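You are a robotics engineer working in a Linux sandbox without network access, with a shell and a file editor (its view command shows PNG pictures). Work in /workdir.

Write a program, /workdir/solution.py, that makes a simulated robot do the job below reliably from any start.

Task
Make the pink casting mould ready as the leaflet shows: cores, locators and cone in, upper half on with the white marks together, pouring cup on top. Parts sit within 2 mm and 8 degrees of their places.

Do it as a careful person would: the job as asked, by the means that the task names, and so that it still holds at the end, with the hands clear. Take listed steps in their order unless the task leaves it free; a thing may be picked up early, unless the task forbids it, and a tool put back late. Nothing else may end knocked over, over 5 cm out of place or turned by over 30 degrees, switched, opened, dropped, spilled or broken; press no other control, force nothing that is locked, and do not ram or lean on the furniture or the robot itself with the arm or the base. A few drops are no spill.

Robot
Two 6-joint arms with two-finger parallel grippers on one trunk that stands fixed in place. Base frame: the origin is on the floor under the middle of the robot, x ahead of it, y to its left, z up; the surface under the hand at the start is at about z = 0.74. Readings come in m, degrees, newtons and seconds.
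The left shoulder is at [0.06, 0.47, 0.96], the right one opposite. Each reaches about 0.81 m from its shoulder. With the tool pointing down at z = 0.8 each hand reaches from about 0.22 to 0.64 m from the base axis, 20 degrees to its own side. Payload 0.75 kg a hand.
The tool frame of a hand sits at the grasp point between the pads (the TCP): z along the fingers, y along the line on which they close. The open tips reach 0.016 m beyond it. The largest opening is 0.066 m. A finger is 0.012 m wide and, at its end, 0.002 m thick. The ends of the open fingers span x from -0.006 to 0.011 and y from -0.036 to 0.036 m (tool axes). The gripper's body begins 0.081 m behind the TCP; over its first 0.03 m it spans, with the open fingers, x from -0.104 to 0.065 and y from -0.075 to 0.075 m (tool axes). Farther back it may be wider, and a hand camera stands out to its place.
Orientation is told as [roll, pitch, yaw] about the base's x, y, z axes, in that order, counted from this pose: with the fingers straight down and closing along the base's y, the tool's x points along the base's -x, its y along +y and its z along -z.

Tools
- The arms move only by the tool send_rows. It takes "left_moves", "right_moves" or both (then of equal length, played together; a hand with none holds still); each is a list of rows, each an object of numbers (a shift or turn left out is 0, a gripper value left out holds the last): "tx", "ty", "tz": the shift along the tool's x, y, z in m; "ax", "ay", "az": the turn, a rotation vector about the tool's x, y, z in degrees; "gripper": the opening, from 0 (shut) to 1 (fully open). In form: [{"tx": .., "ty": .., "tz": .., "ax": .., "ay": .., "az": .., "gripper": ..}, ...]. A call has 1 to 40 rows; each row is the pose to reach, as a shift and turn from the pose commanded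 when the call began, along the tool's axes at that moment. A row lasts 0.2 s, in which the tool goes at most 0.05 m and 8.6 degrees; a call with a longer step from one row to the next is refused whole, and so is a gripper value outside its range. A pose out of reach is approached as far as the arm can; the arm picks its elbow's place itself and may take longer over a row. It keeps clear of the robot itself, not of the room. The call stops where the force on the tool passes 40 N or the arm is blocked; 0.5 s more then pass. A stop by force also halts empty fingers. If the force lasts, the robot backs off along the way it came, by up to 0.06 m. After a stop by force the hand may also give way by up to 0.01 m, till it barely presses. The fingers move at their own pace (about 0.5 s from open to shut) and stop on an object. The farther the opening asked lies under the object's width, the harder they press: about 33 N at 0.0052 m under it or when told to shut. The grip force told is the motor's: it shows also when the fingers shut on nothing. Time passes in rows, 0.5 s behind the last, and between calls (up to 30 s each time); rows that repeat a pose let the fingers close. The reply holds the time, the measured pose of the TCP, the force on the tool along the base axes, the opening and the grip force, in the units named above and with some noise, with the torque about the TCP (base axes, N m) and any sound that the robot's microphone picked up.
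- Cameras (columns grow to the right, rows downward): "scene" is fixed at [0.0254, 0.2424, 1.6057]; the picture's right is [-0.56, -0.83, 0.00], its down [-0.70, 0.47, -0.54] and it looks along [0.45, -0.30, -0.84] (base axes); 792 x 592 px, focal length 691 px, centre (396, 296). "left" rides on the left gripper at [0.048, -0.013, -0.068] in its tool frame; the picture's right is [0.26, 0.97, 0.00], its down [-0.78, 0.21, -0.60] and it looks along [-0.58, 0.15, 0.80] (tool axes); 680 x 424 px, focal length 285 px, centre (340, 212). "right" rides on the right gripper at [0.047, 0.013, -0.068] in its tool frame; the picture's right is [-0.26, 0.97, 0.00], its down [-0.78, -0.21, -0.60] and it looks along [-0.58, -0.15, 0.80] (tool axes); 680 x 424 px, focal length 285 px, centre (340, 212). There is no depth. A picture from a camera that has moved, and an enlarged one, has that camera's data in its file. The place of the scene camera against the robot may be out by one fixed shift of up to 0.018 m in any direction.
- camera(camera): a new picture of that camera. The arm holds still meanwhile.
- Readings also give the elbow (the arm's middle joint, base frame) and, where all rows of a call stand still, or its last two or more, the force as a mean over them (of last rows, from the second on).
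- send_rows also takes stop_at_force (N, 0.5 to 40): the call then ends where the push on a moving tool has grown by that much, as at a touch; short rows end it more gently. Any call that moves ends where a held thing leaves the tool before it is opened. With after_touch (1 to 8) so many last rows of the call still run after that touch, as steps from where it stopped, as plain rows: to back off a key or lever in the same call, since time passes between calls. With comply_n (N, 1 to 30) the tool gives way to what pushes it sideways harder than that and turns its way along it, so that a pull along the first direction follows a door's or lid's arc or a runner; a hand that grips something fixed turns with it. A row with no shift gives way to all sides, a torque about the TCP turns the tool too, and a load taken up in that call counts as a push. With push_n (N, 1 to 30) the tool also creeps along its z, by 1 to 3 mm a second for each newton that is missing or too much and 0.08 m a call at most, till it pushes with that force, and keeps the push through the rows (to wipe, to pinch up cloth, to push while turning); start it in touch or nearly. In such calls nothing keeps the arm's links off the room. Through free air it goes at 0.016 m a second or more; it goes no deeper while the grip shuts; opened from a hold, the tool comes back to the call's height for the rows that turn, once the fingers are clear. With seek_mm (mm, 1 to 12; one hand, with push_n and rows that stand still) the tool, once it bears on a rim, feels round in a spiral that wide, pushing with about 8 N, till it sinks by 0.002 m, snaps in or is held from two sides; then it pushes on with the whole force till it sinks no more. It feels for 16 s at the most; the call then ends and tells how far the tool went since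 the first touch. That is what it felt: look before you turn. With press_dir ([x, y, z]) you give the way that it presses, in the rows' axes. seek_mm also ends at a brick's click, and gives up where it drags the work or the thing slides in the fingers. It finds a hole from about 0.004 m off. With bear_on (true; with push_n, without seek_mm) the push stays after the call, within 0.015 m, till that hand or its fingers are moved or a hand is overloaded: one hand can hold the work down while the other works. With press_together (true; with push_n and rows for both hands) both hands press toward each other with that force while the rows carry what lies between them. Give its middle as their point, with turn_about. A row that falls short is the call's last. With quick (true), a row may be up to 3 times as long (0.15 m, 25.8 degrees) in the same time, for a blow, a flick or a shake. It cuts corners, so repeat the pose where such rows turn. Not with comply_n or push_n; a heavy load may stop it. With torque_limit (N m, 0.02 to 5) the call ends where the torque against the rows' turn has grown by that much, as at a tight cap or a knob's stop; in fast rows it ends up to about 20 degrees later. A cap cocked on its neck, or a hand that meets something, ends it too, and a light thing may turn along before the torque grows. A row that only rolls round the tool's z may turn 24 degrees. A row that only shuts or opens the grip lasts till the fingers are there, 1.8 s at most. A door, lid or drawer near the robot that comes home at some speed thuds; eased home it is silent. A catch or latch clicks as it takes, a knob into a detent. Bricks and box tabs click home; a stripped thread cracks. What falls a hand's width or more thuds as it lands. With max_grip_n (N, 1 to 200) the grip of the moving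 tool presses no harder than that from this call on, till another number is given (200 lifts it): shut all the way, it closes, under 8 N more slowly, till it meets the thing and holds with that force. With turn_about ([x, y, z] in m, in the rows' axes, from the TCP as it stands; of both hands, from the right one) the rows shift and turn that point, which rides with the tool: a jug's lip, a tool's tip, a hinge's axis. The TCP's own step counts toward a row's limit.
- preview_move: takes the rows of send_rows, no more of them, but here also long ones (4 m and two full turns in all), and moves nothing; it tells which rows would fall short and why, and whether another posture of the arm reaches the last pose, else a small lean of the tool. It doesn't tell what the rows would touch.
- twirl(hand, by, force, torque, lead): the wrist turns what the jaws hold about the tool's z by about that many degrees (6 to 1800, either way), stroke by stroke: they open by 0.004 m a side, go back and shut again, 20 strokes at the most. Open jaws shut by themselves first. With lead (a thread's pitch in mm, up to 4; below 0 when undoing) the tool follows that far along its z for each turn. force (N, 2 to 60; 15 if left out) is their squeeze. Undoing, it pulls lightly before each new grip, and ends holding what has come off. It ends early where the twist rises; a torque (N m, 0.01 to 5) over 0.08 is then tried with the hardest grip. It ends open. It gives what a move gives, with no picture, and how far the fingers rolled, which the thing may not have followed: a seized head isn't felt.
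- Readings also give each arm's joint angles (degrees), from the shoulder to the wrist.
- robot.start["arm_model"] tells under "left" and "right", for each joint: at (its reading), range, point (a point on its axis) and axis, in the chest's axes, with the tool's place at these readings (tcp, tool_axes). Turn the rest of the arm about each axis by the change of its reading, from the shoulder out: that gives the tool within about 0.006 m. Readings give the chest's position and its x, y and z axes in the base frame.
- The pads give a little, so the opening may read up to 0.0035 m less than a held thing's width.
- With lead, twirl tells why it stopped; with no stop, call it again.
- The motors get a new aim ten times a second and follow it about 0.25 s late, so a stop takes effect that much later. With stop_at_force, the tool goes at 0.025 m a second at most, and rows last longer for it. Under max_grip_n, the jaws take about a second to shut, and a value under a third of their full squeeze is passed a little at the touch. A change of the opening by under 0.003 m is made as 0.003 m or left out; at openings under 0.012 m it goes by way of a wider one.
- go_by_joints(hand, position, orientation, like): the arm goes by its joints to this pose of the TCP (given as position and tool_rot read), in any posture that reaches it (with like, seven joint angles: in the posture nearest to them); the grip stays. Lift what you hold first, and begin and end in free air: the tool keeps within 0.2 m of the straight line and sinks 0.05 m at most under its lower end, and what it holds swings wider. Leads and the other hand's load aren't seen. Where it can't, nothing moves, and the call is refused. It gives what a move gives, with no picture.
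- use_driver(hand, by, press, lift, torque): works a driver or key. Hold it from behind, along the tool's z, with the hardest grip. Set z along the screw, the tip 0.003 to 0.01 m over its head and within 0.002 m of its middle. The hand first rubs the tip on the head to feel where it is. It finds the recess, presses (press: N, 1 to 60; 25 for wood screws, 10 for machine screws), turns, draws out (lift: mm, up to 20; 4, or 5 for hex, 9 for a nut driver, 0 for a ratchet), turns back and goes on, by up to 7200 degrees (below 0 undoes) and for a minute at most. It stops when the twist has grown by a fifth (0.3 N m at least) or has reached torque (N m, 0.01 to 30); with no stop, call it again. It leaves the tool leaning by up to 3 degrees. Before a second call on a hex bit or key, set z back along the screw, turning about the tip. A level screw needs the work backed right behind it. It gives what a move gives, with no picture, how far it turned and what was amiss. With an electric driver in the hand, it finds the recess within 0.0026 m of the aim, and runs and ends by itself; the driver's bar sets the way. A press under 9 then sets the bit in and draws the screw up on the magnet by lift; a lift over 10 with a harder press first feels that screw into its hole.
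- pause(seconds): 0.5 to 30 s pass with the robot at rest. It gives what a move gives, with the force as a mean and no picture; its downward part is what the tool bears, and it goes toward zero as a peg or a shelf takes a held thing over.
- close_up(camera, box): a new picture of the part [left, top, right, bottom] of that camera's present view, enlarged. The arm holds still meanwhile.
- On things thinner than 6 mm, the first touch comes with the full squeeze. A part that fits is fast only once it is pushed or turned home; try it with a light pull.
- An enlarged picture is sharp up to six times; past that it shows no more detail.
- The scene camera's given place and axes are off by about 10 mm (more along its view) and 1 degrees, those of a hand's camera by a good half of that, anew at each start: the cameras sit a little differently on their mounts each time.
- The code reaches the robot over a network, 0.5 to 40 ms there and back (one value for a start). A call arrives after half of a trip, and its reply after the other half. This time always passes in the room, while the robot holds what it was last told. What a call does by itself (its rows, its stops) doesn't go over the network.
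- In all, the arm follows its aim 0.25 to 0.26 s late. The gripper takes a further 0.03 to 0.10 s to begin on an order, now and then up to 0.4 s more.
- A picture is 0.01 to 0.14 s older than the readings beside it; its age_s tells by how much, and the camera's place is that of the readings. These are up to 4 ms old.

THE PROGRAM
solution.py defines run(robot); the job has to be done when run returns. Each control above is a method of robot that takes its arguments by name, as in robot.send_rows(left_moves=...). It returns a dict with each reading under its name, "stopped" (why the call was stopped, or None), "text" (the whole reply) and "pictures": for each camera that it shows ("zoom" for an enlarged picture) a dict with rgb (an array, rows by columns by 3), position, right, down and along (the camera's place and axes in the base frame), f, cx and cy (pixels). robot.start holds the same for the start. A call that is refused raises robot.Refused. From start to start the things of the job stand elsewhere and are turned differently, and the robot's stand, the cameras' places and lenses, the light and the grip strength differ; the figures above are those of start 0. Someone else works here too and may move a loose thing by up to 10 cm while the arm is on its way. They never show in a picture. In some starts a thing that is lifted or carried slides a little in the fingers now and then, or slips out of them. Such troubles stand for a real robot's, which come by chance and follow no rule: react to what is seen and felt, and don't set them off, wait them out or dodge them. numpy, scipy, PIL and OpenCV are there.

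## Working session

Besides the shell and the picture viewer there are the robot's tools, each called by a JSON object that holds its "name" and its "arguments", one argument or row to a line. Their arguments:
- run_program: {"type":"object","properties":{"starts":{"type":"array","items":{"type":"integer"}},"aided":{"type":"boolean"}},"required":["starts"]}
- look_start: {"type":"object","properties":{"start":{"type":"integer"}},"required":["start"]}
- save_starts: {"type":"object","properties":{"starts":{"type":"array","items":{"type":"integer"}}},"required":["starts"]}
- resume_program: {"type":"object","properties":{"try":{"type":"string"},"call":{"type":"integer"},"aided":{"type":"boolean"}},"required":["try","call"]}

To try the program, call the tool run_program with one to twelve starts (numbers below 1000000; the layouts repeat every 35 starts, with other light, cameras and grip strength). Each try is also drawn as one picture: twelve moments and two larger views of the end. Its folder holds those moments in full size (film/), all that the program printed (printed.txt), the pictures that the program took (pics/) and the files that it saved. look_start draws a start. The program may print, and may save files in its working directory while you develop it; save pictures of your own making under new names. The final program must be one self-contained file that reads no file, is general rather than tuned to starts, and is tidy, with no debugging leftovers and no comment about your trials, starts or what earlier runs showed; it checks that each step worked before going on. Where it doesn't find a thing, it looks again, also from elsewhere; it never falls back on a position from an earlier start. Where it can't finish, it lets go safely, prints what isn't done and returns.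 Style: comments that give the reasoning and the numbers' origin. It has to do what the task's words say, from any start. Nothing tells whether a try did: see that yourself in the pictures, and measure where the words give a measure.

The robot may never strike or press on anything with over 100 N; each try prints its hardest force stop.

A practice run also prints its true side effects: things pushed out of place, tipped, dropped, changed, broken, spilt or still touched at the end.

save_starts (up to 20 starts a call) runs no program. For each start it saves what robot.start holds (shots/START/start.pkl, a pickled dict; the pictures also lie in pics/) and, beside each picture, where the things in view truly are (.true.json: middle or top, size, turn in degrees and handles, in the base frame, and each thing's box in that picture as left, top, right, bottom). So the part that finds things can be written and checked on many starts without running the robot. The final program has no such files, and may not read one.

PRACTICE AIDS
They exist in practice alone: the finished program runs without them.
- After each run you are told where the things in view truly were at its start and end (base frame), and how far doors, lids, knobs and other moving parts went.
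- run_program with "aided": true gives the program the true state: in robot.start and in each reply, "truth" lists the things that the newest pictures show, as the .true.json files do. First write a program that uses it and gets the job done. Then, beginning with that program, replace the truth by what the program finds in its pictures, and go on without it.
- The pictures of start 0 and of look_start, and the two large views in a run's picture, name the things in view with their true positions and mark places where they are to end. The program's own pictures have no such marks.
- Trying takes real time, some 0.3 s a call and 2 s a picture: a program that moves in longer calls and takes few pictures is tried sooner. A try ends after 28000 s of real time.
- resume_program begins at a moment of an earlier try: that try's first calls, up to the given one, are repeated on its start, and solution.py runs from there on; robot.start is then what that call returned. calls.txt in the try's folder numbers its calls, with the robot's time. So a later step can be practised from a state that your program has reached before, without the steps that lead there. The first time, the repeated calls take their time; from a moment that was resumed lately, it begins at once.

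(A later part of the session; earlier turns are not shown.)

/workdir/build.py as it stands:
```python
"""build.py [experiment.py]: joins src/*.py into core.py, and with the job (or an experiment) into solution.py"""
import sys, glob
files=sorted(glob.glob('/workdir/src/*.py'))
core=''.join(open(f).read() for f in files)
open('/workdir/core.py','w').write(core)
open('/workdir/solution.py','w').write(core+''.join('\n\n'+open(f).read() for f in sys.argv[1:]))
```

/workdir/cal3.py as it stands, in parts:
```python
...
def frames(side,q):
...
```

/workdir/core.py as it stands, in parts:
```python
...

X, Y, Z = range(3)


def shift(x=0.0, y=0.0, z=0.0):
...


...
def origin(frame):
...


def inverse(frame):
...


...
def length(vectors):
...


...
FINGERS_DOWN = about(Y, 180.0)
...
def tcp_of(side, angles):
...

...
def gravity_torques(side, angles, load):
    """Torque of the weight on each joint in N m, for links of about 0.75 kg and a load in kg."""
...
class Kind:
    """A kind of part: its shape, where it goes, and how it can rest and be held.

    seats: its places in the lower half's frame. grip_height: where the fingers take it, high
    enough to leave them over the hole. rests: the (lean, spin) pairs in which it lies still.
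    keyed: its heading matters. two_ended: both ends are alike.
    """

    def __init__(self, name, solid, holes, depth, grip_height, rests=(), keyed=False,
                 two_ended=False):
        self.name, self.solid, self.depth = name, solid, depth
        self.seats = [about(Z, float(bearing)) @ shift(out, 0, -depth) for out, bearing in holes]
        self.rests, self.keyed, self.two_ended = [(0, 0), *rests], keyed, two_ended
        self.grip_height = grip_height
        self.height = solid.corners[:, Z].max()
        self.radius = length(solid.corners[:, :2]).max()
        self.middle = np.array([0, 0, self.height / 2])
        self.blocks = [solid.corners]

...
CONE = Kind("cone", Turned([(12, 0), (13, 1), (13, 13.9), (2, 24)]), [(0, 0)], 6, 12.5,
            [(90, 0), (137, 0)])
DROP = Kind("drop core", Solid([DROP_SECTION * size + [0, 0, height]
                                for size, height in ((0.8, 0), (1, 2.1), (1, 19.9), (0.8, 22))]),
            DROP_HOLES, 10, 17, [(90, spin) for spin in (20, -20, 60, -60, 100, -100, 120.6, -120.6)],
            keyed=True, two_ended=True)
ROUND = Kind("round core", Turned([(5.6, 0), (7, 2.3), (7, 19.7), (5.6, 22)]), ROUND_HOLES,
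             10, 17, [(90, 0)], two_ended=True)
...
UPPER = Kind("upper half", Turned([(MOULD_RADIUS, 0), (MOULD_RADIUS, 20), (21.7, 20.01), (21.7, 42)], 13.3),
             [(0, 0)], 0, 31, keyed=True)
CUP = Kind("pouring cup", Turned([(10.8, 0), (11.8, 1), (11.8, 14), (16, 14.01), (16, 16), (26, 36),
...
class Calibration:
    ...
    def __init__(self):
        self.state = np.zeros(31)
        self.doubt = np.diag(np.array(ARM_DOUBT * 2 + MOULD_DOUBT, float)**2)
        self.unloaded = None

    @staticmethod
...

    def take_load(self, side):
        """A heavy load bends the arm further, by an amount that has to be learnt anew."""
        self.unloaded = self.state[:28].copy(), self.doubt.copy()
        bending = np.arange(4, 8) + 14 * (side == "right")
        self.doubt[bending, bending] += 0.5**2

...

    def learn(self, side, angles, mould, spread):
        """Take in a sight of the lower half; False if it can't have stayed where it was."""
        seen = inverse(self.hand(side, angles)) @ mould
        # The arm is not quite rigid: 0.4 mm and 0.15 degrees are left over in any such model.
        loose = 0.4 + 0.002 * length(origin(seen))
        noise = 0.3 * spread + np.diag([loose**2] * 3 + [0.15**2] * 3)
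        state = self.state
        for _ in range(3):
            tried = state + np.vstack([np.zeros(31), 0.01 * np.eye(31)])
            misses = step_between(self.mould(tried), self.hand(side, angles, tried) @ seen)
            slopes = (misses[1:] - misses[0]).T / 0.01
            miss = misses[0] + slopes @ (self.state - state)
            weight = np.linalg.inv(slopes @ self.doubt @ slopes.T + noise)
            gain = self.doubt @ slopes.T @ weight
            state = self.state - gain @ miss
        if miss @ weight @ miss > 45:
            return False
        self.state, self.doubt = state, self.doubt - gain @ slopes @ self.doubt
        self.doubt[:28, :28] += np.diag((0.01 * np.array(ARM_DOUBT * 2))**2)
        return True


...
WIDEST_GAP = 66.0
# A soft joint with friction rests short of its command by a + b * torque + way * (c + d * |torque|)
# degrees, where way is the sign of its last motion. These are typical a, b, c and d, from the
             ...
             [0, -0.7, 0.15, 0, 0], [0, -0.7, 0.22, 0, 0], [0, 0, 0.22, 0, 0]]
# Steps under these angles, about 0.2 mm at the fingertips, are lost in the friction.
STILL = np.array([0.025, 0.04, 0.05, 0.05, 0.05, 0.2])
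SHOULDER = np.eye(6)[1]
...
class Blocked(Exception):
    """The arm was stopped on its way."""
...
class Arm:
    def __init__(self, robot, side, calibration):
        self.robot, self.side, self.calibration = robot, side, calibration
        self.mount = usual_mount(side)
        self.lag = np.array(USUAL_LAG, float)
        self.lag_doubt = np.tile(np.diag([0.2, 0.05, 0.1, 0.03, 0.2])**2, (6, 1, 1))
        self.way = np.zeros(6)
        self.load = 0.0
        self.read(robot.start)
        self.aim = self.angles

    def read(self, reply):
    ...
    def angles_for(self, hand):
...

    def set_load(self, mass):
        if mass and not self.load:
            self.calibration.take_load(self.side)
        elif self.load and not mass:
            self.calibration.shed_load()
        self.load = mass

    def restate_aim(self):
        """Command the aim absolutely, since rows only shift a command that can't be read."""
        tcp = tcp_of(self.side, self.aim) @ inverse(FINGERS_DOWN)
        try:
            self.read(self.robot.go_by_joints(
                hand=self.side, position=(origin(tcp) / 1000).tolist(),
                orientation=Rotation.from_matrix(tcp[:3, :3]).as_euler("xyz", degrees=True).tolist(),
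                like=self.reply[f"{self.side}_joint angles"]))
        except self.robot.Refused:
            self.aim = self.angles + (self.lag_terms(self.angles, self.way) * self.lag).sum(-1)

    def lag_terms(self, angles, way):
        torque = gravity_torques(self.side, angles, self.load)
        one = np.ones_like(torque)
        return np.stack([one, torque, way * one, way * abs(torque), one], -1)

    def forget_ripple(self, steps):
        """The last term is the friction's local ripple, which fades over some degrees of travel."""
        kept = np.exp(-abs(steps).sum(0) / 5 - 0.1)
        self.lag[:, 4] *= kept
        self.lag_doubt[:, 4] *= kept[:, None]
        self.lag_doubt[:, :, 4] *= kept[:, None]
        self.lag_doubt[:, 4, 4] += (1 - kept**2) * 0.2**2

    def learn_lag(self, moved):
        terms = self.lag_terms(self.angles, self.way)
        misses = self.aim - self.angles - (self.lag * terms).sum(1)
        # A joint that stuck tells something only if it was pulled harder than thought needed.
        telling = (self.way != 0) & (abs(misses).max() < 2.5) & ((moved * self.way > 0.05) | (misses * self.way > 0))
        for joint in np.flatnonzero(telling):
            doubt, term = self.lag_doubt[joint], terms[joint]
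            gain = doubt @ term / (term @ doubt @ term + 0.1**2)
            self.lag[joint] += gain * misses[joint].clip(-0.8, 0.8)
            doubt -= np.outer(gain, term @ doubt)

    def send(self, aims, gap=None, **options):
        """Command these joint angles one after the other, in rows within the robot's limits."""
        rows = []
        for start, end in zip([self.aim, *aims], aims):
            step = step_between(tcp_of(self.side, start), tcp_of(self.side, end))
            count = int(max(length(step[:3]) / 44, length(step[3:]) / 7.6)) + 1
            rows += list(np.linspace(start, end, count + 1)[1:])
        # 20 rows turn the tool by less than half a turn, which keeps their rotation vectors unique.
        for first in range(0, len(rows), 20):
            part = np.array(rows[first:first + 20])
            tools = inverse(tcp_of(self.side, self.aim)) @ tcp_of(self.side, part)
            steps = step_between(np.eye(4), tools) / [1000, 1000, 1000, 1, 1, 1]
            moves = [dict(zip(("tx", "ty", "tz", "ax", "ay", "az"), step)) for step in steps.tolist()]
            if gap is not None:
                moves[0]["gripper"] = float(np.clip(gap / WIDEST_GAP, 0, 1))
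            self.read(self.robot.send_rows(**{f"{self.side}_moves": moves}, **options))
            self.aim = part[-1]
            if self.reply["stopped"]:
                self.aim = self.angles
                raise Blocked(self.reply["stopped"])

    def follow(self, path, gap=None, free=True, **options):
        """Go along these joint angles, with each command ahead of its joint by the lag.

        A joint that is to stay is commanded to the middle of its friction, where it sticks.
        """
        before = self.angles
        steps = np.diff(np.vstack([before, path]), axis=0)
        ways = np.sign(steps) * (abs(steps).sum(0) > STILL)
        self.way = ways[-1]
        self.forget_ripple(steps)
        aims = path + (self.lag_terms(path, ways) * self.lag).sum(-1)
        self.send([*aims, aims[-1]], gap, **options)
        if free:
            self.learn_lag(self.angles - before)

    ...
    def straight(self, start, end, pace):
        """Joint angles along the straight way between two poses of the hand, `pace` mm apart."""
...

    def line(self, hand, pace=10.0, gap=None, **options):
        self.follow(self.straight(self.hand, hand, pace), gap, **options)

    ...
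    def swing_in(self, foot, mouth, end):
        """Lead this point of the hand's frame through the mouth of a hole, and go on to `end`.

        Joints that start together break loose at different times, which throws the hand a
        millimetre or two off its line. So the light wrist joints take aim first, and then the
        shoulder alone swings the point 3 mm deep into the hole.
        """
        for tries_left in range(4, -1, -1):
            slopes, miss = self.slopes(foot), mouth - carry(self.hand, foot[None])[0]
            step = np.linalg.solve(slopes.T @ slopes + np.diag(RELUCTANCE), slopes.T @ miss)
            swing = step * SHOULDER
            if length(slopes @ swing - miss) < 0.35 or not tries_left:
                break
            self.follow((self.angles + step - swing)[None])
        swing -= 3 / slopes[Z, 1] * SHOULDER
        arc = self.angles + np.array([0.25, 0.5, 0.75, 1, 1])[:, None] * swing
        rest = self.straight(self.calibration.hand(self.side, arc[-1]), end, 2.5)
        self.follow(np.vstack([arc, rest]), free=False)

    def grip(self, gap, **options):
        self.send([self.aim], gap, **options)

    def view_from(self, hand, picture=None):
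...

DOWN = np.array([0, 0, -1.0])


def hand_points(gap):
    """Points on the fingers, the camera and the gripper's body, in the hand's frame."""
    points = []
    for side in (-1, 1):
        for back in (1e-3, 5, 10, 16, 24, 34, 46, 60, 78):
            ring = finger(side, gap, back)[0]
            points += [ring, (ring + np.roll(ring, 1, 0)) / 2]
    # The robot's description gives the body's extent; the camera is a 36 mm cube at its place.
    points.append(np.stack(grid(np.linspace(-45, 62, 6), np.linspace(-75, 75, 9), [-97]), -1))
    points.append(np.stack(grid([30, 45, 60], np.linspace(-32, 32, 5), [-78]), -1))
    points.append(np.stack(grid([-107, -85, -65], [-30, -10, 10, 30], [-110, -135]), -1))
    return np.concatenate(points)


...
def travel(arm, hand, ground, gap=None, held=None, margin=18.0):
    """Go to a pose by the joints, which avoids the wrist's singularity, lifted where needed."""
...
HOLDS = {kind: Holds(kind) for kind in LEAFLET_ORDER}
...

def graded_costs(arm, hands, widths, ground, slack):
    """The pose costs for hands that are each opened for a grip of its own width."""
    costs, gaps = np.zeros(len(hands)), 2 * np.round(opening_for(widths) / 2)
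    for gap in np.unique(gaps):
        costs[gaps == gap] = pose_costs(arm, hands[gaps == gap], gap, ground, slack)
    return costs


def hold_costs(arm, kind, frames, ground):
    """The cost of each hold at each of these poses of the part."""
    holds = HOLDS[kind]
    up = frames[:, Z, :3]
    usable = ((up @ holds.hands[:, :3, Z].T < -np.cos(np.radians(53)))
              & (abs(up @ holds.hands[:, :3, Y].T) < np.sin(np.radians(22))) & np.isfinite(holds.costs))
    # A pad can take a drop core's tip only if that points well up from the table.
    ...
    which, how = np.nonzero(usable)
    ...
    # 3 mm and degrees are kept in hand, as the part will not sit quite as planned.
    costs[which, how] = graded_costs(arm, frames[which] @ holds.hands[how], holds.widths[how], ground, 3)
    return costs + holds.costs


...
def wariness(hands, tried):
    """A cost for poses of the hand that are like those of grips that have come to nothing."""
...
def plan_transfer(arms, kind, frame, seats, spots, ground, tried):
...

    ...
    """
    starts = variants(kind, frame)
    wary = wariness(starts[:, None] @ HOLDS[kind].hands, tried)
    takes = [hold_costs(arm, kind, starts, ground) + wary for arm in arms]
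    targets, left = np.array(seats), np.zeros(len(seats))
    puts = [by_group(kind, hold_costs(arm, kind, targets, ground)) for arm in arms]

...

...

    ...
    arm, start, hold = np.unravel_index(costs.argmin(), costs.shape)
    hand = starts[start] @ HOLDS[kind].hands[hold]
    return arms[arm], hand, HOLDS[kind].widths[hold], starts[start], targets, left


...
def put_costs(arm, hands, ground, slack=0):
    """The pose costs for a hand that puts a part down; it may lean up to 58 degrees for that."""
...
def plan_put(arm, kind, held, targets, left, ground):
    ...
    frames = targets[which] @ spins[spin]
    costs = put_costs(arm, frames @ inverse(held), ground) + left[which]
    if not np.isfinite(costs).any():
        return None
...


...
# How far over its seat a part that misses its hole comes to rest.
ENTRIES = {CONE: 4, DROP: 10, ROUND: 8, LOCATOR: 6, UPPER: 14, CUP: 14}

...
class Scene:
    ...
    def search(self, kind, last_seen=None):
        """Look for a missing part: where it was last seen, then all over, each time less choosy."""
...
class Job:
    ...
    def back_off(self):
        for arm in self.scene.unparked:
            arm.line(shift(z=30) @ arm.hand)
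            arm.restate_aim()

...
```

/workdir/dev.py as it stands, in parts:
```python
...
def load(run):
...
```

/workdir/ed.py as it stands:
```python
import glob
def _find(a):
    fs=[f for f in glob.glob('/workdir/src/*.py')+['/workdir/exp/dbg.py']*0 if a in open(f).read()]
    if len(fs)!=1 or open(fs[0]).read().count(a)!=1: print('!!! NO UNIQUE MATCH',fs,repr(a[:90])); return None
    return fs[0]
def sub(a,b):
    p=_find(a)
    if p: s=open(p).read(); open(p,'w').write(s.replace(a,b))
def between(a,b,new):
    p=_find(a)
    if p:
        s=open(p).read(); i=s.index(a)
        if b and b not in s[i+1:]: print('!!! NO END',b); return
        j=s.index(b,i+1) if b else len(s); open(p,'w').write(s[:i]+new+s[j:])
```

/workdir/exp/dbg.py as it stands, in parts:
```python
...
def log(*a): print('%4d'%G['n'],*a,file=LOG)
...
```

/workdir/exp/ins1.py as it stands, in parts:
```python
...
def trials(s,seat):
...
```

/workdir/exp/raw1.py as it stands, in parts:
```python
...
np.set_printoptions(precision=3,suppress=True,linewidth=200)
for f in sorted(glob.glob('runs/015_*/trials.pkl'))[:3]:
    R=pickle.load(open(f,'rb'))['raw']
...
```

```bash
cd /workdir && cat > exp/an2.py <<'E'
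import re,glob,sys
import numpy as np
np.set_printoptions(precision=1,suppress=True,linewidth=220)
D={}
for f in sorted(glob.glob('runs/%s_*/log.txt'%sys.argv[1])):
    k=None
    for l in open(f):
        m=re.search(r'INSERT (\w+)',l)
        if m: k=m[1]
        m=re.search(r'down (\w+) \[(.*?)\] \[(.*?)\]',l)
        if m:
            a=np.array(m[2].split(),float); b=np.array(m[3].split(),float)
            D.setdefault((k,m[1]),[]).append((a[2],b[2],np.hypot(*b[3:5])))
for k in sorted(D):
    d=np.array(sorted(D[k])); print(k,len(d)); print(' felt',d[:,0]); print(' seen',d[:,1]); print(' tilt',d[:,2].round())
E
./py exp/an2.py 013
```

```text
('cone', 'False') 18
 felt [2.4 4.  4.7 4.9 4.9 5.  5.  5.2 5.3 5.3 5.4 5.4 5.4 5.5 5.6 5.6 5.8 6.3]
 seen [2.6 3.8 4.9 4.9 4.9 4.6 4.8 5.2 5.2 5.2 5.2 5.3 5.3 5.3 5.6 5.8 5.6 6.4]
 tilt [1. 4. 0. 1. 1. 1. 1. 1. 1. 1. 0. 1. 1. 1. 1. 1. 1. 1.]
('cone', 'True') 11
 felt [-0.4  0.1  0.2  0.2  0.2  0.2  0.3  0.5  0.6  1.5  1.8]
 seen [-0.4  0.1  0.1  0.1  0.2  0.4  0.3  0.5  0.7  1.5  1.7]
 tilt [0. 1. 0. 0. 0. 0. 0. 0. 0. 0. 0.]
('drop', 'False') 60
 felt [ 2.7  2.9  3.   3.1  3.2  3.7  3.7  4.4  4.5  4.5  5.   5.1  5.5  6.2  6.4  6.7  6.8  7.1  7.2  7.3  7.3  7.5  7.5  7.5  7.5  7.6  7.7  8.1  8.1  8.2  8.2  8.3  8.4  8.4  8.4  8.5  8.5  8.5  8.6  8.6  8.7  8.9  9.
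  9.1  9.1  9.2  9.4  9.5  9.5  9.6  9.6  9.7  9.8  9.9 10.  10.2 10.2 10.4 10.8 11.4]
 seen [ 3.2  3.2  3.4  3.   3.3  3.6  3.9  4.7  4.1  4.6  5.   4.9  5.   6.2  6.1  7.2  6.4  6.9  7.6  7.8  8.1  7.2  7.3  7.5 11.3  8.5  8.   7.7  7.7  7.5  8.2  7.3  7.4  8.4  8.6  8.2  8.6  8.9  8.   8.2  8.5  9.5  8.9
  9.2 10.5  9.9  9.6  9.8 10.4  9.5 10.1  9.8  9.5  9.7  9.8 10.2 10.7 10.3 10.3 11.5]
 tilt [ 1.  7.  0.  0.  0.  1.  1.  1.  1.  1.  0.  1.  1.  1.  1.  3.  2.  4.  3.  1.  0.  1.  1.  1. 10.  1.  0.  1.  1.  1.  3.  4.  8.  0.  8.  1.  1.  1.  0.  1.  0.  2.  4.  1.  5.  1.  4.  1.  2.  1.  1.  1.  3.  1.
  2.  0.  8.  1.  1.  2.]
('drop', 'True') 36
 felt [-0.4 -0.4 -0.2 -0.1 -0.1 -0.1 -0.   0.   0.   0.1  0.1  0.2  0.2  0.3  0.3  0.3  0.3  0.4  0.5  0.6  0.6  0.7  0.7  0.7  0.7  0.7  0.7  0.8  0.8  0.8  0.9  1.1  1.1  1.2  1.2  2.8]
 seen [-0.6 -0.5 -0.6 -1.  -0.2  0.1 -1.5 -0.   0.1  0.4  0.5  0.   0.4 -0.   0.5  0.6  1.7 -0.   0.6  0.2  1.2 -0.5  0.2  0.6  0.7  0.8  1.1  0.5  0.6  1.   0.1  0.4  1.   1.3  1.5  2. ]
 tilt [ 0.  4.  1.  3.  0.  0.  6.  1.  1.  0.  0.  0.  0.  0.  2.  0. 13.  1.  2.  1.  1.  4.  1.  0.  3.  0.  2.  0.  3.  1.  2.  2.  2.  0.  0.  3.]
('locator', 'False') 9
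 felt [4.2 4.3 4.4 4.7 4.7 4.9 5.  5.1 5.5]
 seen [4.4 4.5 4.6 4.7 4.8 5.4 5.8 5.4 5.6]
 tilt [1. 1. 1. 1. 1. 1. 1. 2. 3.]
('locator', 'True') 24
 felt [-0.4 -0.2 -0.1 -0.1 -0.1  0.   0.1  0.1  0.2  0.3  0.3  0.4  0.4  0.4  0.5  0.6  0.6  0.6  0.7  0.9  1.   1.5  1.5  1.6]
 seen [-0.6  0.  -0.4 -0.2 -0.1 -0.1 -0.1  0.9  0.2  0.9  1.2  0.1  0.6  0.7  0.6  0.5  0.8  1.1  1.2  1.1  1.1  0.7  1.6  1.5]
 tilt [1. 0. 1. 3. 0. 1. 2. 1. 0. 2. 1. 3. 1. 0. 2. 0. 0. 8. 0. 2. 0. 2. 1. 2.]
('pouring', 'True') 6
 felt [-0.4 -0.4 -0.3 -0.2 -0.1  0.3]
 seen [-0.5  0.1 -0.3 -0.3 -0.1  0.2]
 tilt [0. 0. 1. 0. 0. 1.]
('round', 'False') 30
 felt [ 3.4  6.   6.3  6.5  6.7  7.1  7.3  7.6  7.7  7.8  7.8  8.   8.   8.1  8.2  8.2  8.2  8.3  8.4  8.5  8.6  8.9  9.4  9.5  9.6  9.6  9.6  9.7 10.  10.7]
 seen [ 3.9  7.6  6.7  6.7  8.8  7.3  8.   7.9  8.3  7.8  8.1  7.3  8.2  7.6  8.1  8.4  9.7  9.   8.5  7.8  8.3  8.8  7.3  9.4  9.5  9.8 10.2  9.6  8.9  9.3]
 tilt [11.  3.  0.  1.  2.  0.  2.  4.  2.  0.  3.  4.  2. 11.  1.  7.  1.  2.  2.  0.  1.  1.  8.  1.  0.  4.  2.  1.  2.  2.]
('round', 'True') 32
 felt [-1.1 -0.7 -0.7 -0.6 -0.4 -0.4 -0.4 -0.4 -0.3 -0.3 -0.3 -0.2 -0.2 -0.2 -0.1 -0.1 -0.1 -0.1 -0.   0.1  0.2  0.2  0.4  0.4  0.5  0.8  1.1  1.2  1.2  2.   2.   2.1]
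 seen [ 0.1 -1.8 -0.6 -0.1 -0.5 -0.4  0.1  0.2 -0.5 -0.2  0.4 -0.2 -0.1  0.  -0.4  0.  -0.   0.2 -0.2  0.2  0.   0.1  0.3  0.7  0.4  0.9 -0.5  1.5  2.1  2.   2.4  2.1]
 tilt [0. 4. 0. 4. 0. 0. 1. 1. 1. 1. 4. 0. 0. 0. 0. 0. 0. 4. 0. 1. 0. 0. 1. 2. 3. 1. 2. 1. 1. 1. 1. 0.]
('upper', 'True') 6
 felt [-0.2 -0.2 -0.1  0.1  0.4  0.5]
 seen [-0.2 -0.2 -0.1  0.1  0.4  0.5]
 tilt [0. 0. 0. 0. 0. 0.]
```

```bash
cd /workdir && cat > exp/an3.py <<'E'
import pickle,glob
from core import *
np.set_printoptions(precision=1,suppress=True,linewidth=220)
rows=[]
for f in sorted(glob.glob('runs/015_*/trials.pkl')):
    T=pickle.load(open(f,'rb'))['trials']
    for a,b in zip(T,T[1:]+[None]):
        if a['method']!='seek' or not a['steps']: continue
        mv=length(origin(b['goal'])-origin(a['goal'])) if b and b['kind']==a['kind'] else -1
        txt=' '.join(a['text']); 
        rows.append((a['kind'],a['first'][2],length(a['first'][:2]),a['steps'][0][2],a['end'][2],a['ok'],mv,length(a['slid'][3:]),a['dt'],txt[:110]))
for r in sorted(rows): print('%-6.6s z0 %4.1f off %3.1f z1 %4.1f end %4.1f %d moved %4.1f swing %4.1f dt %4.1f %s'%r[:9]+'' if 0 else '%-6.6s z0 %4.1f off %3.1f z1 %4.1f end %4.1f %d moved %4.1f swing %4.1f dt %4.1f'%r[:9])
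import collections,re
print(collections.Counter(re.sub(r'[-\d.]+','#',' '.join(a.get('text',[]))) for f in sorted(glob.glob('runs/015_*/trials.pkl')) for a in pickle.load(open(f,'rb'))['trials']))
E
./py exp/an3.py
```

```text
cone   z0  2.4 off 0.2 z1  0.4 end  0.4 1 moved -1.0 swing  0.1 dt  5.7
cone   z0  3.0 off 0.3 z1  0.3 end  0.6 1 moved  0.3 swing  0.8 dt 11.8
cone   z0  3.3 off 0.3 z1  0.2 end  0.3 1 moved  1.9 swing  0.8 dt 10.7
cone   z0  3.4 off 0.5 z1 -0.5 end -0.0 1 moved  2.6 swing  0.6 dt 17.5
cone   z0  5.1 off 0.6 z1  0.1 end  0.6 1 moved  8.8 swing  0.3 dt 12.0
cone   z0  5.4 off 0.5 z1  0.1 end -0.4 1 moved  2.0 swing  1.8 dt  9.0
cone   z0  5.6 off 0.5 z1 -0.0 end -0.1 1 moved  0.8 swing  1.4 dt 10.5
cone   z0  5.6 off 2.1 z1  0.0 end -0.0 1 moved  0.9 swing  2.0 dt 10.6
cone   z0  5.7 off 2.7 z1  0.5 end  0.6 1 moved -1.0 swing  3.1 dt  8.1
cone   z0  5.7 off 1.4 z1 -0.6 end -0.4 1 moved  0.7 swing  0.1 dt 11.2
cone   z0  5.7 off 2.0 z1  0.3 end  0.1 1 moved  0.4 swing  4.0 dt  8.2
cone   z0  5.8 off 3.0 z1  5.1 end  4.8 0 moved  0.3 swing  1.3 dt 17.4
cone   z0  5.9 off 1.1 z1 -0.2 end  0.1 1 moved  0.0 swing  0.7 dt 12.2
cone   z0  5.9 off 1.7 z1 -0.2 end  0.1 1 moved  0.0 swing  1.6 dt 14.0
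cone   z0  6.0 off 2.5 z1  2.8 end  2.5 0 moved -1.0 swing 16.6 dt 17.7
cone   z0  6.0 off 1.9 z1 -0.1 end  0.0 1 moved  0.1 swing  1.3 dt  7.4
cone   z0  6.0 off 1.8 z1  6.2 end  5.9 0 moved -1.0 swing  0.8 dt 12.1
cone   z0  6.0 off 2.6 z1  4.6 end  4.5 0 moved  0.0 swing  1.6 dt 16.0
cone   z0  6.0 off 2.1 z1  5.4 end  5.4 0 moved  0.0 swing  0.8 dt 14.8
cone   z0  6.1 off 1.0 z1  5.9 end  5.5 0 moved  0.0 swing  0.2 dt 17.1
cone   z0  6.2 off 2.0 z1 -0.6 end -0.4 1 moved  2.3 swing  1.5 dt 17.4
cone   z0  6.2 off 1.5 z1  5.9 end  5.8 0 moved  0.0 swing  1.5 dt  8.5
cone   z0  6.2 off 0.7 z1  2.1 end  2.8 0 moved -1.0 swing 10.3 dt 18.3
cone   z0  6.2 off 2.6 z1  5.9 end  5.8 0 moved  0.0 swing  0.5 dt 12.2
cone   z0  6.3 off 0.7 z1  0.1 end  0.4 1 moved  0.0 swing  0.7 dt 13.0
cone   z0  6.3 off 2.0 z1  1.2 end  0.7 1 moved -1.0 swing  5.5 dt  8.5
cone   z0  6.3 off 2.6 z1  0.4 end  0.4 1 moved  0.4 swing  0.3 dt  8.7
cone   z0  6.3 off 2.7 z1  6.0 end  5.8 0 moved  0.2 swing  0.7 dt 12.7
cone   z0  6.3 off 1.9 z1  6.0 end  5.9 0 moved -1.0 swing  1.1 dt 10.6
cone   z0  6.4 off 1.0 z1  7.3 end  5.2 0 moved  0.0 swing  1.4 dt 17.7
cone   z0  6.4 off 5.3 z1  5.4 end  5.8 0 moved  0.2 swing  1.7 dt 17.9
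cone   z0  6.5 off 1.8 z1  6.0 end  5.7 0 moved  0.0 swing  0.3 dt 13.1
cone   z0  6.9 off 1.0 z1 -0.2 end -0.2 1 moved  1.8 swing  0.2 dt 11.1
drop c z0  8.0 off 0.5 z1 -0.6 end -0.3 1 moved -1.0 swing  1.1 dt  6.6
drop c z0  8.3 off 2.4 z1  0.5 end -0.4 1 moved  0.5 swing  2.2 dt  5.3
drop c z0  8.4 off 0.2 z1  1.3 end  1.2 1 moved  2.1 swing  1.1 dt  2.9
drop c z0  8.4 off 0.3 z1 -0.7 end -0.3 1 moved  0.9 swing  2.4 dt  5.4
drop c z0  8.7 off 1.0 z1  0.2 end  0.4 1 moved  0.3 swing  2.3 dt  5.9
drop c z0  8.8 off 1.1 z1  0.5 end  0.3 1 moved  0.3 swing  0.6 dt  7.5
drop c z0  8.8 off 0.9 z1  0.1 end  0.3 1 moved  0.2 swing  1.4 dt  5.1
drop c z0  9.0 off 0.5 z1  0.6 end  0.9 1 moved  0.6 swing  2.4 dt  5.3
drop c z0  9.1 off 1.5 z1  5.6 end  5.7 0 moved  0.2 swing  4.7 dt 17.6
drop c z0  9.2 off 0.5 z1  3.7 end  2.3 1 moved  2.4 swing  8.3 dt  7.3
drop c z0  9.2 off 1.1 z1  0.1 end  0.2 1 moved  0.5 swing  0.5 dt  5.1
drop c z0  9.5 off 0.4 z1  1.1 end  1.3 1 moved  0.5 swing  2.0 dt  5.0
drop c z0  9.6 off 0.7 z1  0.3 end  0.3 1 moved  1.9 swing  4.0 dt  8.6
drop c z0  9.6 off 0.2 z1  1.8 end  1.3 1 moved -1.0 swing  5.1 dt 11.6
drop c z0  9.9 off 1.9 z1  4.3 end  3.6 0 moved -1.0 swing 10.7 dt 17.9
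drop c z0  9.9 off 1.9 z1  0.2 end  0.3 1 moved -1.0 swing  3.8 dt  7.7
drop c z0 10.1 off 1.6 z1  0.4 end  0.5 1 moved  1.5 swing  1.5 dt  9.1
drop c z0 10.1 off 2.1 z1  0.1 end  0.1 1 moved  0.9 swing  0.7 dt  6.3
drop c z0 10.2 off 1.9 z1  0.2 end  0.1 1 moved  1.3 swing  3.3 dt  8.4
drop c z0 10.3 off 0.9 z1  1.8 end  2.3 1 moved  1.8 swing  0.5 dt 18.2
drop c z0 10.3 off 2.0 z1  6.7 end  6.6 0 moved  0.5 swing  9.0 dt 17.7
drop c z0 10.4 off 2.2 z1  0.1 end  0.0 1 moved  0.0 swing  3.9 dt 12.4
drop c z0 10.5 off 2.1 z1  9.5 end  8.8 0 moved  0.3 swing  1.4 dt 17.8
drop c z0 10.5 off 2.3 z1 -0.0 end -0.1 1 moved -1.0 swing  2.0 dt 10.5
drop c z0 10.7 off 1.9 z1  4.7 end  2.0 1 moved -1.0 swing  1.8 dt 13.0
drop c z0 10.8 off 2.2 z1  0.9 end  1.1 1 moved  0.7 swing  3.6 dt  9.9
drop c z0 11.1 off 1.6 z1  0.9 end  0.9 1 moved  1.0 swing  4.4 dt  3.5
drop c z0 12.0 off 2.9 z1 10.7 end 10.2 0 moved  0.0 swing  1.3 dt 17.9
drop c z0 13.5 off 2.5 z1  7.6 end  6.6 0 moved -1.0 swing 25.5 dt 18.2
round  z0  6.4 off 0.3 z1 -1.3 end -1.1 1 moved  0.7 swing  4.5 dt  4.5
round  z0  6.6 off 0.4 z1  1.3 end  1.6 1 moved  1.6 swing  1.4 dt  7.1
round  z0  6.6 off 2.5 z1  2.3 end  2.3 1 moved  0.0 swing  0.0 dt  7.2
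round  z0  6.6 off 0.3 z1 -0.1 end -0.0 1 moved  0.7 swing  0.1 dt  3.5
round  z0  6.9 off 0.4 z1 -0.0 end  0.2 1 moved  0.2 swing  1.4 dt  3.2
round  z0  7.1 off 1.5 z1 -2.5 end -1.8 1 moved  0.8 swing  0.2 dt  4.9
round  z0  7.4 off 0.5 z1  1.2 end  0.3 1 moved  0.2 swing  0.2 dt  4.3
round  z0  7.6 off 1.1 z1  1.2 end  1.2 1 moved  1.1 swing  8.9 dt  5.1
round  z0  7.7 off 0.2 z1  0.0 end  0.3 1 moved  0.8 swing  0.2 dt  6.7
round  z0  7.8 off 0.4 z1  0.9 end  0.2 1 moved -1.0 swing  0.9 dt 18.1
round  z0  8.1 off 1.3 z1  1.9 end  2.0 0 moved  0.2 swing 20.3 dt 12.4
round  z0  8.2 off 1.0 z1 -0.4 end -0.2 1 moved  0.4 swing  0.7 dt  3.1
round  z0  8.2 off 1.0 z1  0.6 end  0.0 1 moved  0.8 swing  1.0 dt  4.7
round  z0  8.3 off 0.3 z1  1.5 end  1.7 1 moved -1.0 swing  1.4 dt  5.4
round  z0  8.3 off 1.2 z1 -0.7 end -0.5 1 moved  1.3 swing  1.0 dt  7.4
round  z0  8.5 off 1.1 z1 -0.5 end -0.3 1 moved -1.0 swing  1.2 dt 18.2
round  z0  8.5 off 0.6 z1  0.2 end  0.4 1 moved  0.9 swing  2.8 dt  5.1
round  z0  8.7 off 0.9 z1  7.9 end  7.4 0 moved -1.0 swing 14.7 dt 17.5
round  z0  8.7 off 1.3 z1  1.3 end  2.0 1 moved  3.0 swing  5.0 dt 12.1
round  z0  8.7 off 0.7 z1  1.6 end  1.6 1 moved  0.8 swing  1.0 dt  5.0
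round  z0  8.8 off 1.0 z1  0.3 end  0.3 1 moved  0.6 swing  0.7 dt  3.0
round  z0  9.2 off 1.0 z1  0.0 end  0.1 1 moved  0.3 swing  1.9 dt  5.2
round  z0  9.3 off 0.9 z1  0.3 end  0.2 1 moved  0.3 swing  0.5 dt 18.9
round  z0  9.4 off 1.1 z1  0.3 end  0.3 1 moved  0.8 swing  2.4 dt  5.2
round  z0  9.4 off 2.7 z1  0.5 end -0.5 1 moved  2.3 swing  3.3 dt  6.9
round  z0  9.4 off 1.9 z1  3.9 end  3.1 0 moved  2.2 swing 28.7 dt 17.3
round  z0  9.4 off 3.0 z1  3.6 end  3.2 0 moved -1.0 swing  2.9 dt 10.5
round  z0  9.6 off 2.0 z1 -0.4 end -0.3 1 moved  0.3 swing  1.5 dt 10.4
round  z0  9.7 off 1.7 z1 -1.0 end -0.8 1 moved  0.5 swing  3.4 dt  8.4
round  z0  9.7 off 2.3 z1  1.4 end  1.3 1 moved  2.1 swing  2.4 dt  7.9
round  z0  9.9 off 3.1 z1  2.8 end  2.5 1 moved -1.0 swing  0.2 dt  9.9
round  z0  9.9 off 2.1 z1  1.0 end  0.2 1 moved  0.9 swing  4.8 dt  8.2
round  z0 10.0 off 4.1 z1  2.2 end  2.6 1 moved  2.1 swing  0.2 dt 17.4
round  z0 10.1 off 1.4 z1  9.9 end  8.7 0 moved  0.0 swing  0.5 dt  9.3
round  z0 10.4 off 1.3 z1  2.5 end  2.4 1 moved -1.0 swing  0.9 dt  8.0
round  z0 10.4 off 2.2 z1  1.7 end  1.4 1 moved  1.6 swing  3.6 dt  6.8
round  z0 10.4 off 2.3 z1  7.9 end  7.3 0 moved  0.0 swing  0.3 dt 14.3
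round  z0 10.6 off 0.4 z1  2.3 end  2.1 1 moved  1.3 swing  0.4 dt 12.5
Counter({'': 101, 'the left tool went since the first touch: [#, #, #] stopped in row # (left hand): it sank and bears again, or is held from two sides; the commanded pose is now the measured one': 54, 'the left tool went since the first touch: [#, #, #]': 22, 'the right tool went since the first touch: [#, #, #] stopped in row # (right hand): it sank and bears again, or is held from two sides; the commanded pose is now the measured one': 15, 'the right tool went since the first touch: [#, #, #]': 9})
```

```bash
cd /workdir && cat > /tmp/e1.py <<'E'
from ed import *
# --- arm
sub('''        self.unloaded = None
''','')
between('''    def take_load(self, side):''','''    def learn(self, side''','')
between('''# A soft joint with friction rests short''','''# Steps under these angles''','''# A soft joint with friction rests short of its command by so many degrees:
#   a + b * own + c * load + way * (d + e * |own + load / 2|) + ripple.
# own and load are the torques of the arm's weight and of what it holds, and way is the sign of its
# last motion. These values are typical of the difference between command and reading; each move
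# refines them.
USUAL_LAG = [[0, 0, 0, 0.15, 0, 0], [-0.4, -0.16, -0.28, 0.2, 0.14, 0], [0, -0.1, -0.28, 0.15, 0.08, 0],
             [0, -0.7, -0.8, 0.15, 0, 0], [0, -0.7, -0.8, 0.22, 0, 0], [0, 0, 0, 0.22, 0, 0]]
LAG_DOUBT = [0.2, 0.05, 0.08, 0.1, 0.03, 0.2]
''')
sub("np.tile(np.diag([0.2, 0.05, 0.1, 0.03, 0.2])**2, (6, 1, 1))","np.tile(np.diag(LAG_DOUBT)**2, (6, 1, 1))")
between('''    def set_load(self, mass):''','''    def learn_lag(self''','''    def restate_aim(self):
        """Command the aim absolutely, since rows only shift a command that can't be read."""
        tcp = tcp_of(self.side, self.aim) @ inverse(FINGERS_DOWN)
        turn = Rotation.from_matrix(tcp[:3, :3]).as_euler("xyz", degrees=True)
        try:
            self.read(self.robot.go_by_joints(
                hand=self.side, position=(origin(tcp) / 1000).tolist(), orientation=turn.tolist(),
                like=self.reply[f"{self.side}_joint angles"]))
        except self.robot.Refused:
            self.aim = self.aim_for(self.angles, self.way)
        else:
            self.check_stop()

    def check_stop(self):
        """After a stop the robot takes the measured pose for its command."""
        if self.reply["stopped"]:
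            self.aim = self.angles
            raise Blocked(self.reply["stopped"])

    def lag_terms(self, angles, way):
        own = gravity_torques(self.side, angles, 0.0)
        load, one = gravity_torques(self.side, angles, self.load) - own, np.ones_like(own)
        return np.stack([one, own, load, way * one, way * abs(own + load / 2), one], -1)

    def aim_for(self, angles, way):
        return angles + (self.lag_terms(angles, way) * self.lag).sum(-1)

    def forget_ripple(self, steps):
        """The friction's ripple is local: what is known of it fades over some degrees of travel."""
        kept = np.exp(-abs(steps).sum(0) / 5 - 0.1)
        self.lag[:, -1] *= kept
        self.lag_doubt[:, -1] *= kept[:, None]
        self.lag_doubt[:, :, -1] *= kept[:, None]
        self.lag_doubt[:, -1, -1] += (1 - kept**2) * LAG_DOUBT[-1]**2

''')
sub('''        misses = self.aim - self.angles - (self.lag * terms).sum(1)
''','''        misses = self.aim - self.aim_for(self.angles, self.way)
''')
sub('''            if self.reply["stopped"]:
                self.aim = self.angles
                raise Blocked(self.reply["stopped"])

    def follow''','''            self.check_stop()

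    def follow''')
sub("        aims = path + (self.lag_terms(path, ways) * self.lag).sum(-1)\n","        aims = self.aim_for(path, ways)\n")
sub("for tries_left in range(4, -1, -1):","for tries_left in range(3, -1, -1):")
sub("miss) < 0.35 or not","miss) < 0.45 or not")
sub('''    def grip(self, gap, **options):
        self.send([self.aim], gap, **options)
''','''    def seek(self):
        """Let the robot feel for a hole from its rim. It tells its success as a stop."""
        self.send([self.aim_for(self.angles + 0.2 * SHOULDER, SHOULDER)])
        down = DOWN @ tcp_of(self.side, self.aim)[:3, :3]
        self.read(self.robot.send_rows(**{f"{self.side}_moves": [{}, {}]}, push_n=4, seek_mm=4,
                                       press_dir=down.tolist()))
        self.aim = self.aim_for(self.angles, SHOULDER)
        self.restate_aim()

    def grip(self, gap):
        self.send([self.aim], gap)
''')
sub('''DOWN = np.array([0, 0, -1.0])


def hand_points''','''
def hand_points''')
sub('''X, Y, Z = range(3)
''','''X, Y, Z = range(3)
DOWN = np.array([0, 0, -1.0])
''')
sub("def send(self, aims, gap=None, **options):","def send(self, aims, gap=None):")
sub('''moves}, **options))''','''moves}))''')
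sub("def follow(self, path, gap=None, free=True, **options):","def follow(self, path, gap=None, free=True):")
sub("self.send([*aims, aims[-1]], gap, **options)","self.send([*aims, aims[-1]], gap)")
sub('''    def line(self, hand, pace=10.0, gap=None, **options):
        self.follow(self.straight(self.hand, hand, pace), gap, **options)''','''    def line(self, hand, pace, free=True):
        self.follow(self.straight(self.hand, hand, pace), free=free)''')
sub("arm.line(shift(z=30) @ arm.hand)\n","arm.line(shift(z=30) @ arm.hand, 10)\n")
# --- kinds
sub('''    keyed: its heading matters. two_ended: both ends are alike.
''','''    keyed: its heading matters. two_ended: both ends are alike. mass: in kg, where it matters.
''')
sub('''                 two_ended=False):
        self.name, self.solid, self.depth = name, solid, depth''','''                 two_ended=False, mass=0.0):
        self.name, self.solid, self.depth, self.mass = name, solid, depth, mass''')
sub("[(0, 0)], 0, 31, keyed=True)","[(0, 0)], 0, 31, keyed=True, mass=0.6)")
sub("ENTRIES = {CONE: 4, DROP: 10, ROUND: 8,","ENTRIES = {CONE: 6, DROP: 10, ROUND: 9,")
# --- plan
sub('''def graded_costs(''','''def overload(arm, kind, hands):
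    """A cost for a heavy part far out: at about 11 N m the shoulder can hold it, but not lift it."""
    if not kind.mass:
        return 0.0
    torque = gravity_torques(arm.side, arm.angles_for(hands), kind.mass)[..., 1]
    return ((torque - 10.3).clip(0) / 0.5)**2


def graded_costs(''')
sub('''    costs[which, how] = graded_costs(arm, frames[which] @ holds.hands[how], holds.widths[how], ground, 3)
''','''    hands = frames[which] @ holds.hands[how]
    costs[which, how] = graded_costs(arm, hands, holds.widths[how], ground, 3) + overload(arm, kind, hands)
''')
sub('''    wary = wariness(starts[:, None] @ HOLDS[kind].hands, tried)
    takes = [hold_costs(arm, kind, starts, ground) + wary for arm in arms]
''','''    hands = starts[:, None] @ HOLDS[kind].hands
    # An overload counts more where the part has to be lifted.
    takes = [hold_costs(arm, kind, starts, ground) + wariness(hands, tried) + 3 * overload(arm, kind, hands)
             for arm in arms]
''')
sub('''    hand = starts[start] @ HOLDS[kind].hands[hold]
    return arms[arm], hand, HOLDS''','''    return arms[arm], hands[start, hold], HOLDS''')
sub('''    costs = put_costs(arm, frames @ inverse(held), ground) + left[which]
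''','''    hands = frames @ inverse(held)
    costs = put_costs(arm, hands, ground) + overload(arm, kind, hands) + left[which]
''')
E
./py /tmp/e1.py; python build.py; ls exp; sed -n 1,60p exp/up1.py 2>/dev/null | head -70
```

```text
an1.py
an2.py
an3.py
base.py
bias.py
cmd.py
dbg.py
e1.py
e2.py
e3.py
e4.py
e5.py
e6.py
e7.py
ins1.py
jm.py
kin.py
lift.py
loc1.py
mv1.py
raw1.py
rec.py
seat1.py
up1.py
import sys; sys.path.insert(0,'/workdir')
from show import *
R=recs('012_start3')
N=[n for n in R if n>940 and n<1200]
for n in N: print(n,round(R[n]['f']),R[n]['fits'] and R[n]['fits'][0][0],end='; ')
up=shift(378,-193,752)
ims=[]
for n in [947,950,970,973]:
    if n not in R: continue
    v=view_of(R[n])
    disc=Turned([(MOULD_RADIUS,0),(MOULD_RADIUS,20)])
    f,s=fit_solid(disc,up,[v],spread_of(2,1,0),6,.6); print(n,origin(f),s)
    im=bgr(v); draw(im,v,Turned([(19,20),(19,39),(21.5,39.01),(21.5,42)],12.5),f)
    c=v.pixels(carry(f,np.array([[0,0,32.]])))[0].astype(int); 
    ims.append(cv2.resize(bgr(v)[max(c[1]-70,0):c[1]+70,c[0]-80:c[0]+80],None,fx=4,fy=4,interpolation=cv2.INTER_CUBIC))
    ims.append(cv2.resize(im[max(c[1]-70,0):c[1]+70,c[0]-80:c[0]+80],None,fx=4,fy=4,interpolation=cv2.INTER_CUBIC))
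montage(ims[:4],'v/m.png',2,1,['']*4)
```

```bash
cd /workdir && cat truth.py; cat dev.py | head -70; grep -v TEXT runs/013_start7/log.txt | grep -v learn | tail -50
```

```text
import json
def start_truth(s):
    T={}
    for c in ['scene','left','right']:
        for t in json.load(open(f'/workdir/shots/{s}/pics/000_{c}.true.json'))['things']:
            T[(t['name'],tuple(t['centre']))]=t
    return list(T.values())
from core import *
import pickle, glob, time, os
from montage import montage
np.set_printoptions(precision=2,suppress=True,linewidth=200)
def draw(im,view,solid,frame,col=(0,255,0)):
    pts,sp=solid.outline(carry(inverse(frame),view.eye[None])[0])
    for p,s in zip(pts,sp):
        a,b=view.pixels(carry(frame,np.array([p-s*.3,p+s*.3])))
        if max(abs(a).max(),abs(b).max())<5000: cv2.line(im,tuple((a*16).astype(int)),tuple((b*16).astype(int)),col,1,cv2.LINE_AA,4)
    return im
def bgr(view,g=1): return (255*(view.rgb[...,::-1]/255.)**g).astype(np.uint8).copy()
def given_place(p):
    U,_,V=np.linalg.svd(np.array([p['right'],p['down'],p['along']]).T); return frame_of(np.array(p['position'])*1000,U@V)
def load(run):
    D=pickle.load(open(f'/workdir/runs/{run}/rec.pkl','rb'))
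    for r in D['rec']: r['file']=f"/workdir/runs/{run}/x_{r['name']}.jpg"; r['run']=run
    return D
def view_of(r):
    v=View(dict(r,rgb=cv2.imread(r['file'])[...,::-1].copy()),r['place'])
    if r.get('hand') is not None:
        for s in(-1,1): v.hide(carry(r['hand'],finger(s,r['gap'],75).reshape(-1,3)),.8*v.scale(origin(r['hand'])))
    return v
RUNS=[os.path.basename(d) for d in sorted(glob.glob('/workdir/runs/009_*')+glob.glob('/workdir/runs/010_*'))]
def pairs(name=None):
    out=[]
    for run in RUNS:
        R=[r for r in load(run)['rec'] if 'thing' in r]
        for a,b in zip(R[::2],R[1::2]):
            if 'tilt' in a['thing'] and a['thing']['name'] in ([name] if name else ('drop core','round core','domed locator','spreader cone','upper mould half','pouring cup')): out.append((a,b))
    return out
def crop(im,w=300,h=300): H,W=im.shape[:2]; return im[H//2-h//2:H//2+h//2,W//2-w//2:W//2+w//2]
def final_views(run,first='sm'):
    D=load(run); cal=Calibration(); cal.state=D['cal']; out=[]
    for r in D['rec']:
        if r['name'][0] in first:
            r['hand']=cal.hand(r['side'],r['angles']); r['place']=r['hand']@D['mounts'][r['side']]
            v=view_of(r); v.rec=r; out.append(v)
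    return D,cal,out
 142   gap 24.7
 143   held 0.96 0.96 0.96 [ 0.2  0.1 -0.8 -0.1 -0.   0. ] gap 24.7 TRUE [ 0.1 -0.1 -0.8] t1
 143 INSERT cone [ 0.  0. -6.] tilt 0 camup
 147   held 0.90 0.90 0.90 [-0.   0.   0.   0.  -0.1 -0. ] gap 24.7 TRUE [-0.1 -0.1 -0.9] t0
 150   swing from [1.7 1.6 7.8] calls 1
 151   held 0.88 0.88 0.88 [ 0.   0.  -0.1  0.1  0.2  0. ] gap 24.7 TRUE [-0.2 -0.2 -0.2] t1
 151   down False [1.1 1.  4.7] [ 1.2  0.9  4.9  0.2 -0.4  0. ] [-0.7, 0.2, 10.9] TRUE [-0.2 -0.2 -0.2] t1
 153   held 0.90 0.91 0.91 [ 0.  -0.  -0.1  0.1  0.1 -0. ] gap 24.7 TRUE [ 0.2 -0.3  0. ] t1
 159   swing from [3.1 1.6 5.9] calls 5
 160   held 0.97 0.97 0.98 [ 0.   0.  -0.1 -0.  -0.2  0. ] gap 24.7 TRUE [ 0.1  0.3 -0.3] t0
 160   down True [ 0.  -0.1  0.5] [-0.  -0.1  0.5  0.2  0.1  0.1] [5.4, 5.4, -1.5] TRUE [ 0.1  0.3 -0.3] t0
 164   seated cone True 1.00 1.00 0.1 1.7 TRUE [ 0.  -0.1  0. ] t0
 164 PICK drop core [ 587. -127.  751.] lean 0 right tilt 20 camdown roll -0 width 12.7 
 167   confirm drop core 0.74 True [-0.6  0.1  0.2  0.   0.   0.7] TRUE [ 2.9 -0.7 -0.2] t0
 169   settle [-1.  -0.3 -1. ] -> [-1.  -0.3 -1.  -0.1  0.1 -0.1] 0
 171   gap 11.799999999999999
 172   held 0.86 0.86 0.83 [-0.2  0.2  0.6  0.1  0.3  0.7] gap 11.8 TRUE [ 2.1 -0.3 -0.1] t0
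 172 INSERT drop core [ 36.8  36.8 -10. ] tilt 20 camdown
 176   held 0.68 0.66 0.69 [ 0.2  0.  -0.3  0.   0.3  0.1] gap 11.8 TRUE [1.8 1.7 0.2] t1
 182   swing from [2.3 0.7 7.3] calls 5
 183   held 0.88 0.88 0.29 [ 0.  -0.2 -0.4  0.4  3.6  0.4] gap 11.8 TRUE [0.8 0.6 0.4] t3
 183   down False [2.1 2.2 7.2] [ 1.8  1.4  7.6 -2.4  1.4 -0.4] [-3.1, -4.4, 14.1] TRUE [0.8 0.6 0.4] t3
 185   held 0.71 0.70 0.71 [ 0.5  0.1 -1.  -0.3 -0.2 -0.2] gap 11.8 TRUE [ 1.8  1.5 -0.1] t1
 189   swing from [1.  0.2 5.7] calls 3
 190   held 0.87 0.86 0.85 [-0.3 -0.1  0.4  0.2 -0.2  0.5] gap 11.8 TRUE [1.9 1.5 0.1] t0
 190   down True [-0.3 -0.3  0.3] [-0.   0.  -0.   0.2 -0.1 -0.3] [-2.4, -2.8, 1.9] TRUE [1.9 1.5 0.1] t0
 194   seated drop core True 0.55 0.55 0.1 1.2 TRUE [2.  1.5 0. ] t0
 194 PICK drop core [376.  61. 763.] lean 0 left tilt 15 camup roll 0 width 12.7 
 198   confirm drop core 0.68 True [-0.5  0.6  0.1 -0.   0.  -1. ] TRUE [ 1.  -1.1 -0.1] t0
 201   settle [ 0.2 -1.9  0.6] -> [0.1 0.7 0.1 0.  0.1 0.2] 1
 203   gap 11.799999999999999
 204   held 0.75 0.75 0.74 [ 0.1 -0.2 -0.3  0.4 -0.3  0.2] gap 11.8 TRUE [ 1.1 -1.   0.2] t0
 204 INSERT drop core [ 36.8 -36.8 -10. ] tilt 15 camup
 208   held 0.64 0.63 0.32 [ 0.1 -0.1 -0.3  0.4 -0.4 -0.3] gap 11.8 TRUE [ 1.6 -2.8 -0.8] t1
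 212   swing from [-0.  -0.3  4.2] calls 3
 213   held 0.69 0.69 0.30 [-0.6 -0.1  0.1 -0.2 -2.5  1.4] gap 11.8 TRUE [ 1.7 -2.7 -0.6] t1
 213   down True [0.2 0.3 0.8] [-0.6  1.   0.6  1.8  2.2 -1.2] [0.8, -1.0, 3.9] TRUE [ 1.7 -2.7 -0.6] t1
 217   seated drop core True 0.69 0.68 0.2 2.1 TRUE [ 1.6 -2.   0. ] t0
 217 PICK drop core [320. 106. 751.] lean 0 right tilt 20 camup roll -0 width 12.7 
 223   confirm drop core 0.71 True [-1.7 -0.5  0.3 -0.   0.  -2.5] TRUE [-1.2  0.9 -0.3] t0
 225   settle [-0.2  0.3  2. ] -> [-0.2  0.3  2.   0.   0.1  0. ] 0
 227   gap 11.799999999999999
 228   held 0.75 0.76 0.71 [ 0.4  0.  -0.1 -1.   0.1  3.3] gap 11.8 TRUE [-1.4  1.5 -0. ] t1
 228 INSERT drop core [-36.8  36.8 -10. ] tilt 20 camup
 232   held 0.69 0.66 0.56 [ 0.2 -0.  -0.3 -0.1  0.1  0.3] gap 11.8 TRUE [-2.4  1.   0.2] t0
 239   swing from [2.3 0.4 6.8] calls 5
 240   held 0.73 0.73 0.68 [-1.3 -0.1  0.8  0.5 -4.1 -0.8] gap 11.8 TRUE [-2.2  1.5  0.8] t0
 240   down True [0.1 0.1 0.7] [ 0.5 -1.6 -0.5 -4.  -1.2  0.9] [1.6, 1.4, 2.3] TRUE [-2.2  1.5  0.8] t0
 244   seated drop core True 0.61 0.62 0.1 3.1 TRUE [-1.9  0.6  0. ] t0
 245 END 636s cpu 22s pics 87 c2 d2 d1 d1
```

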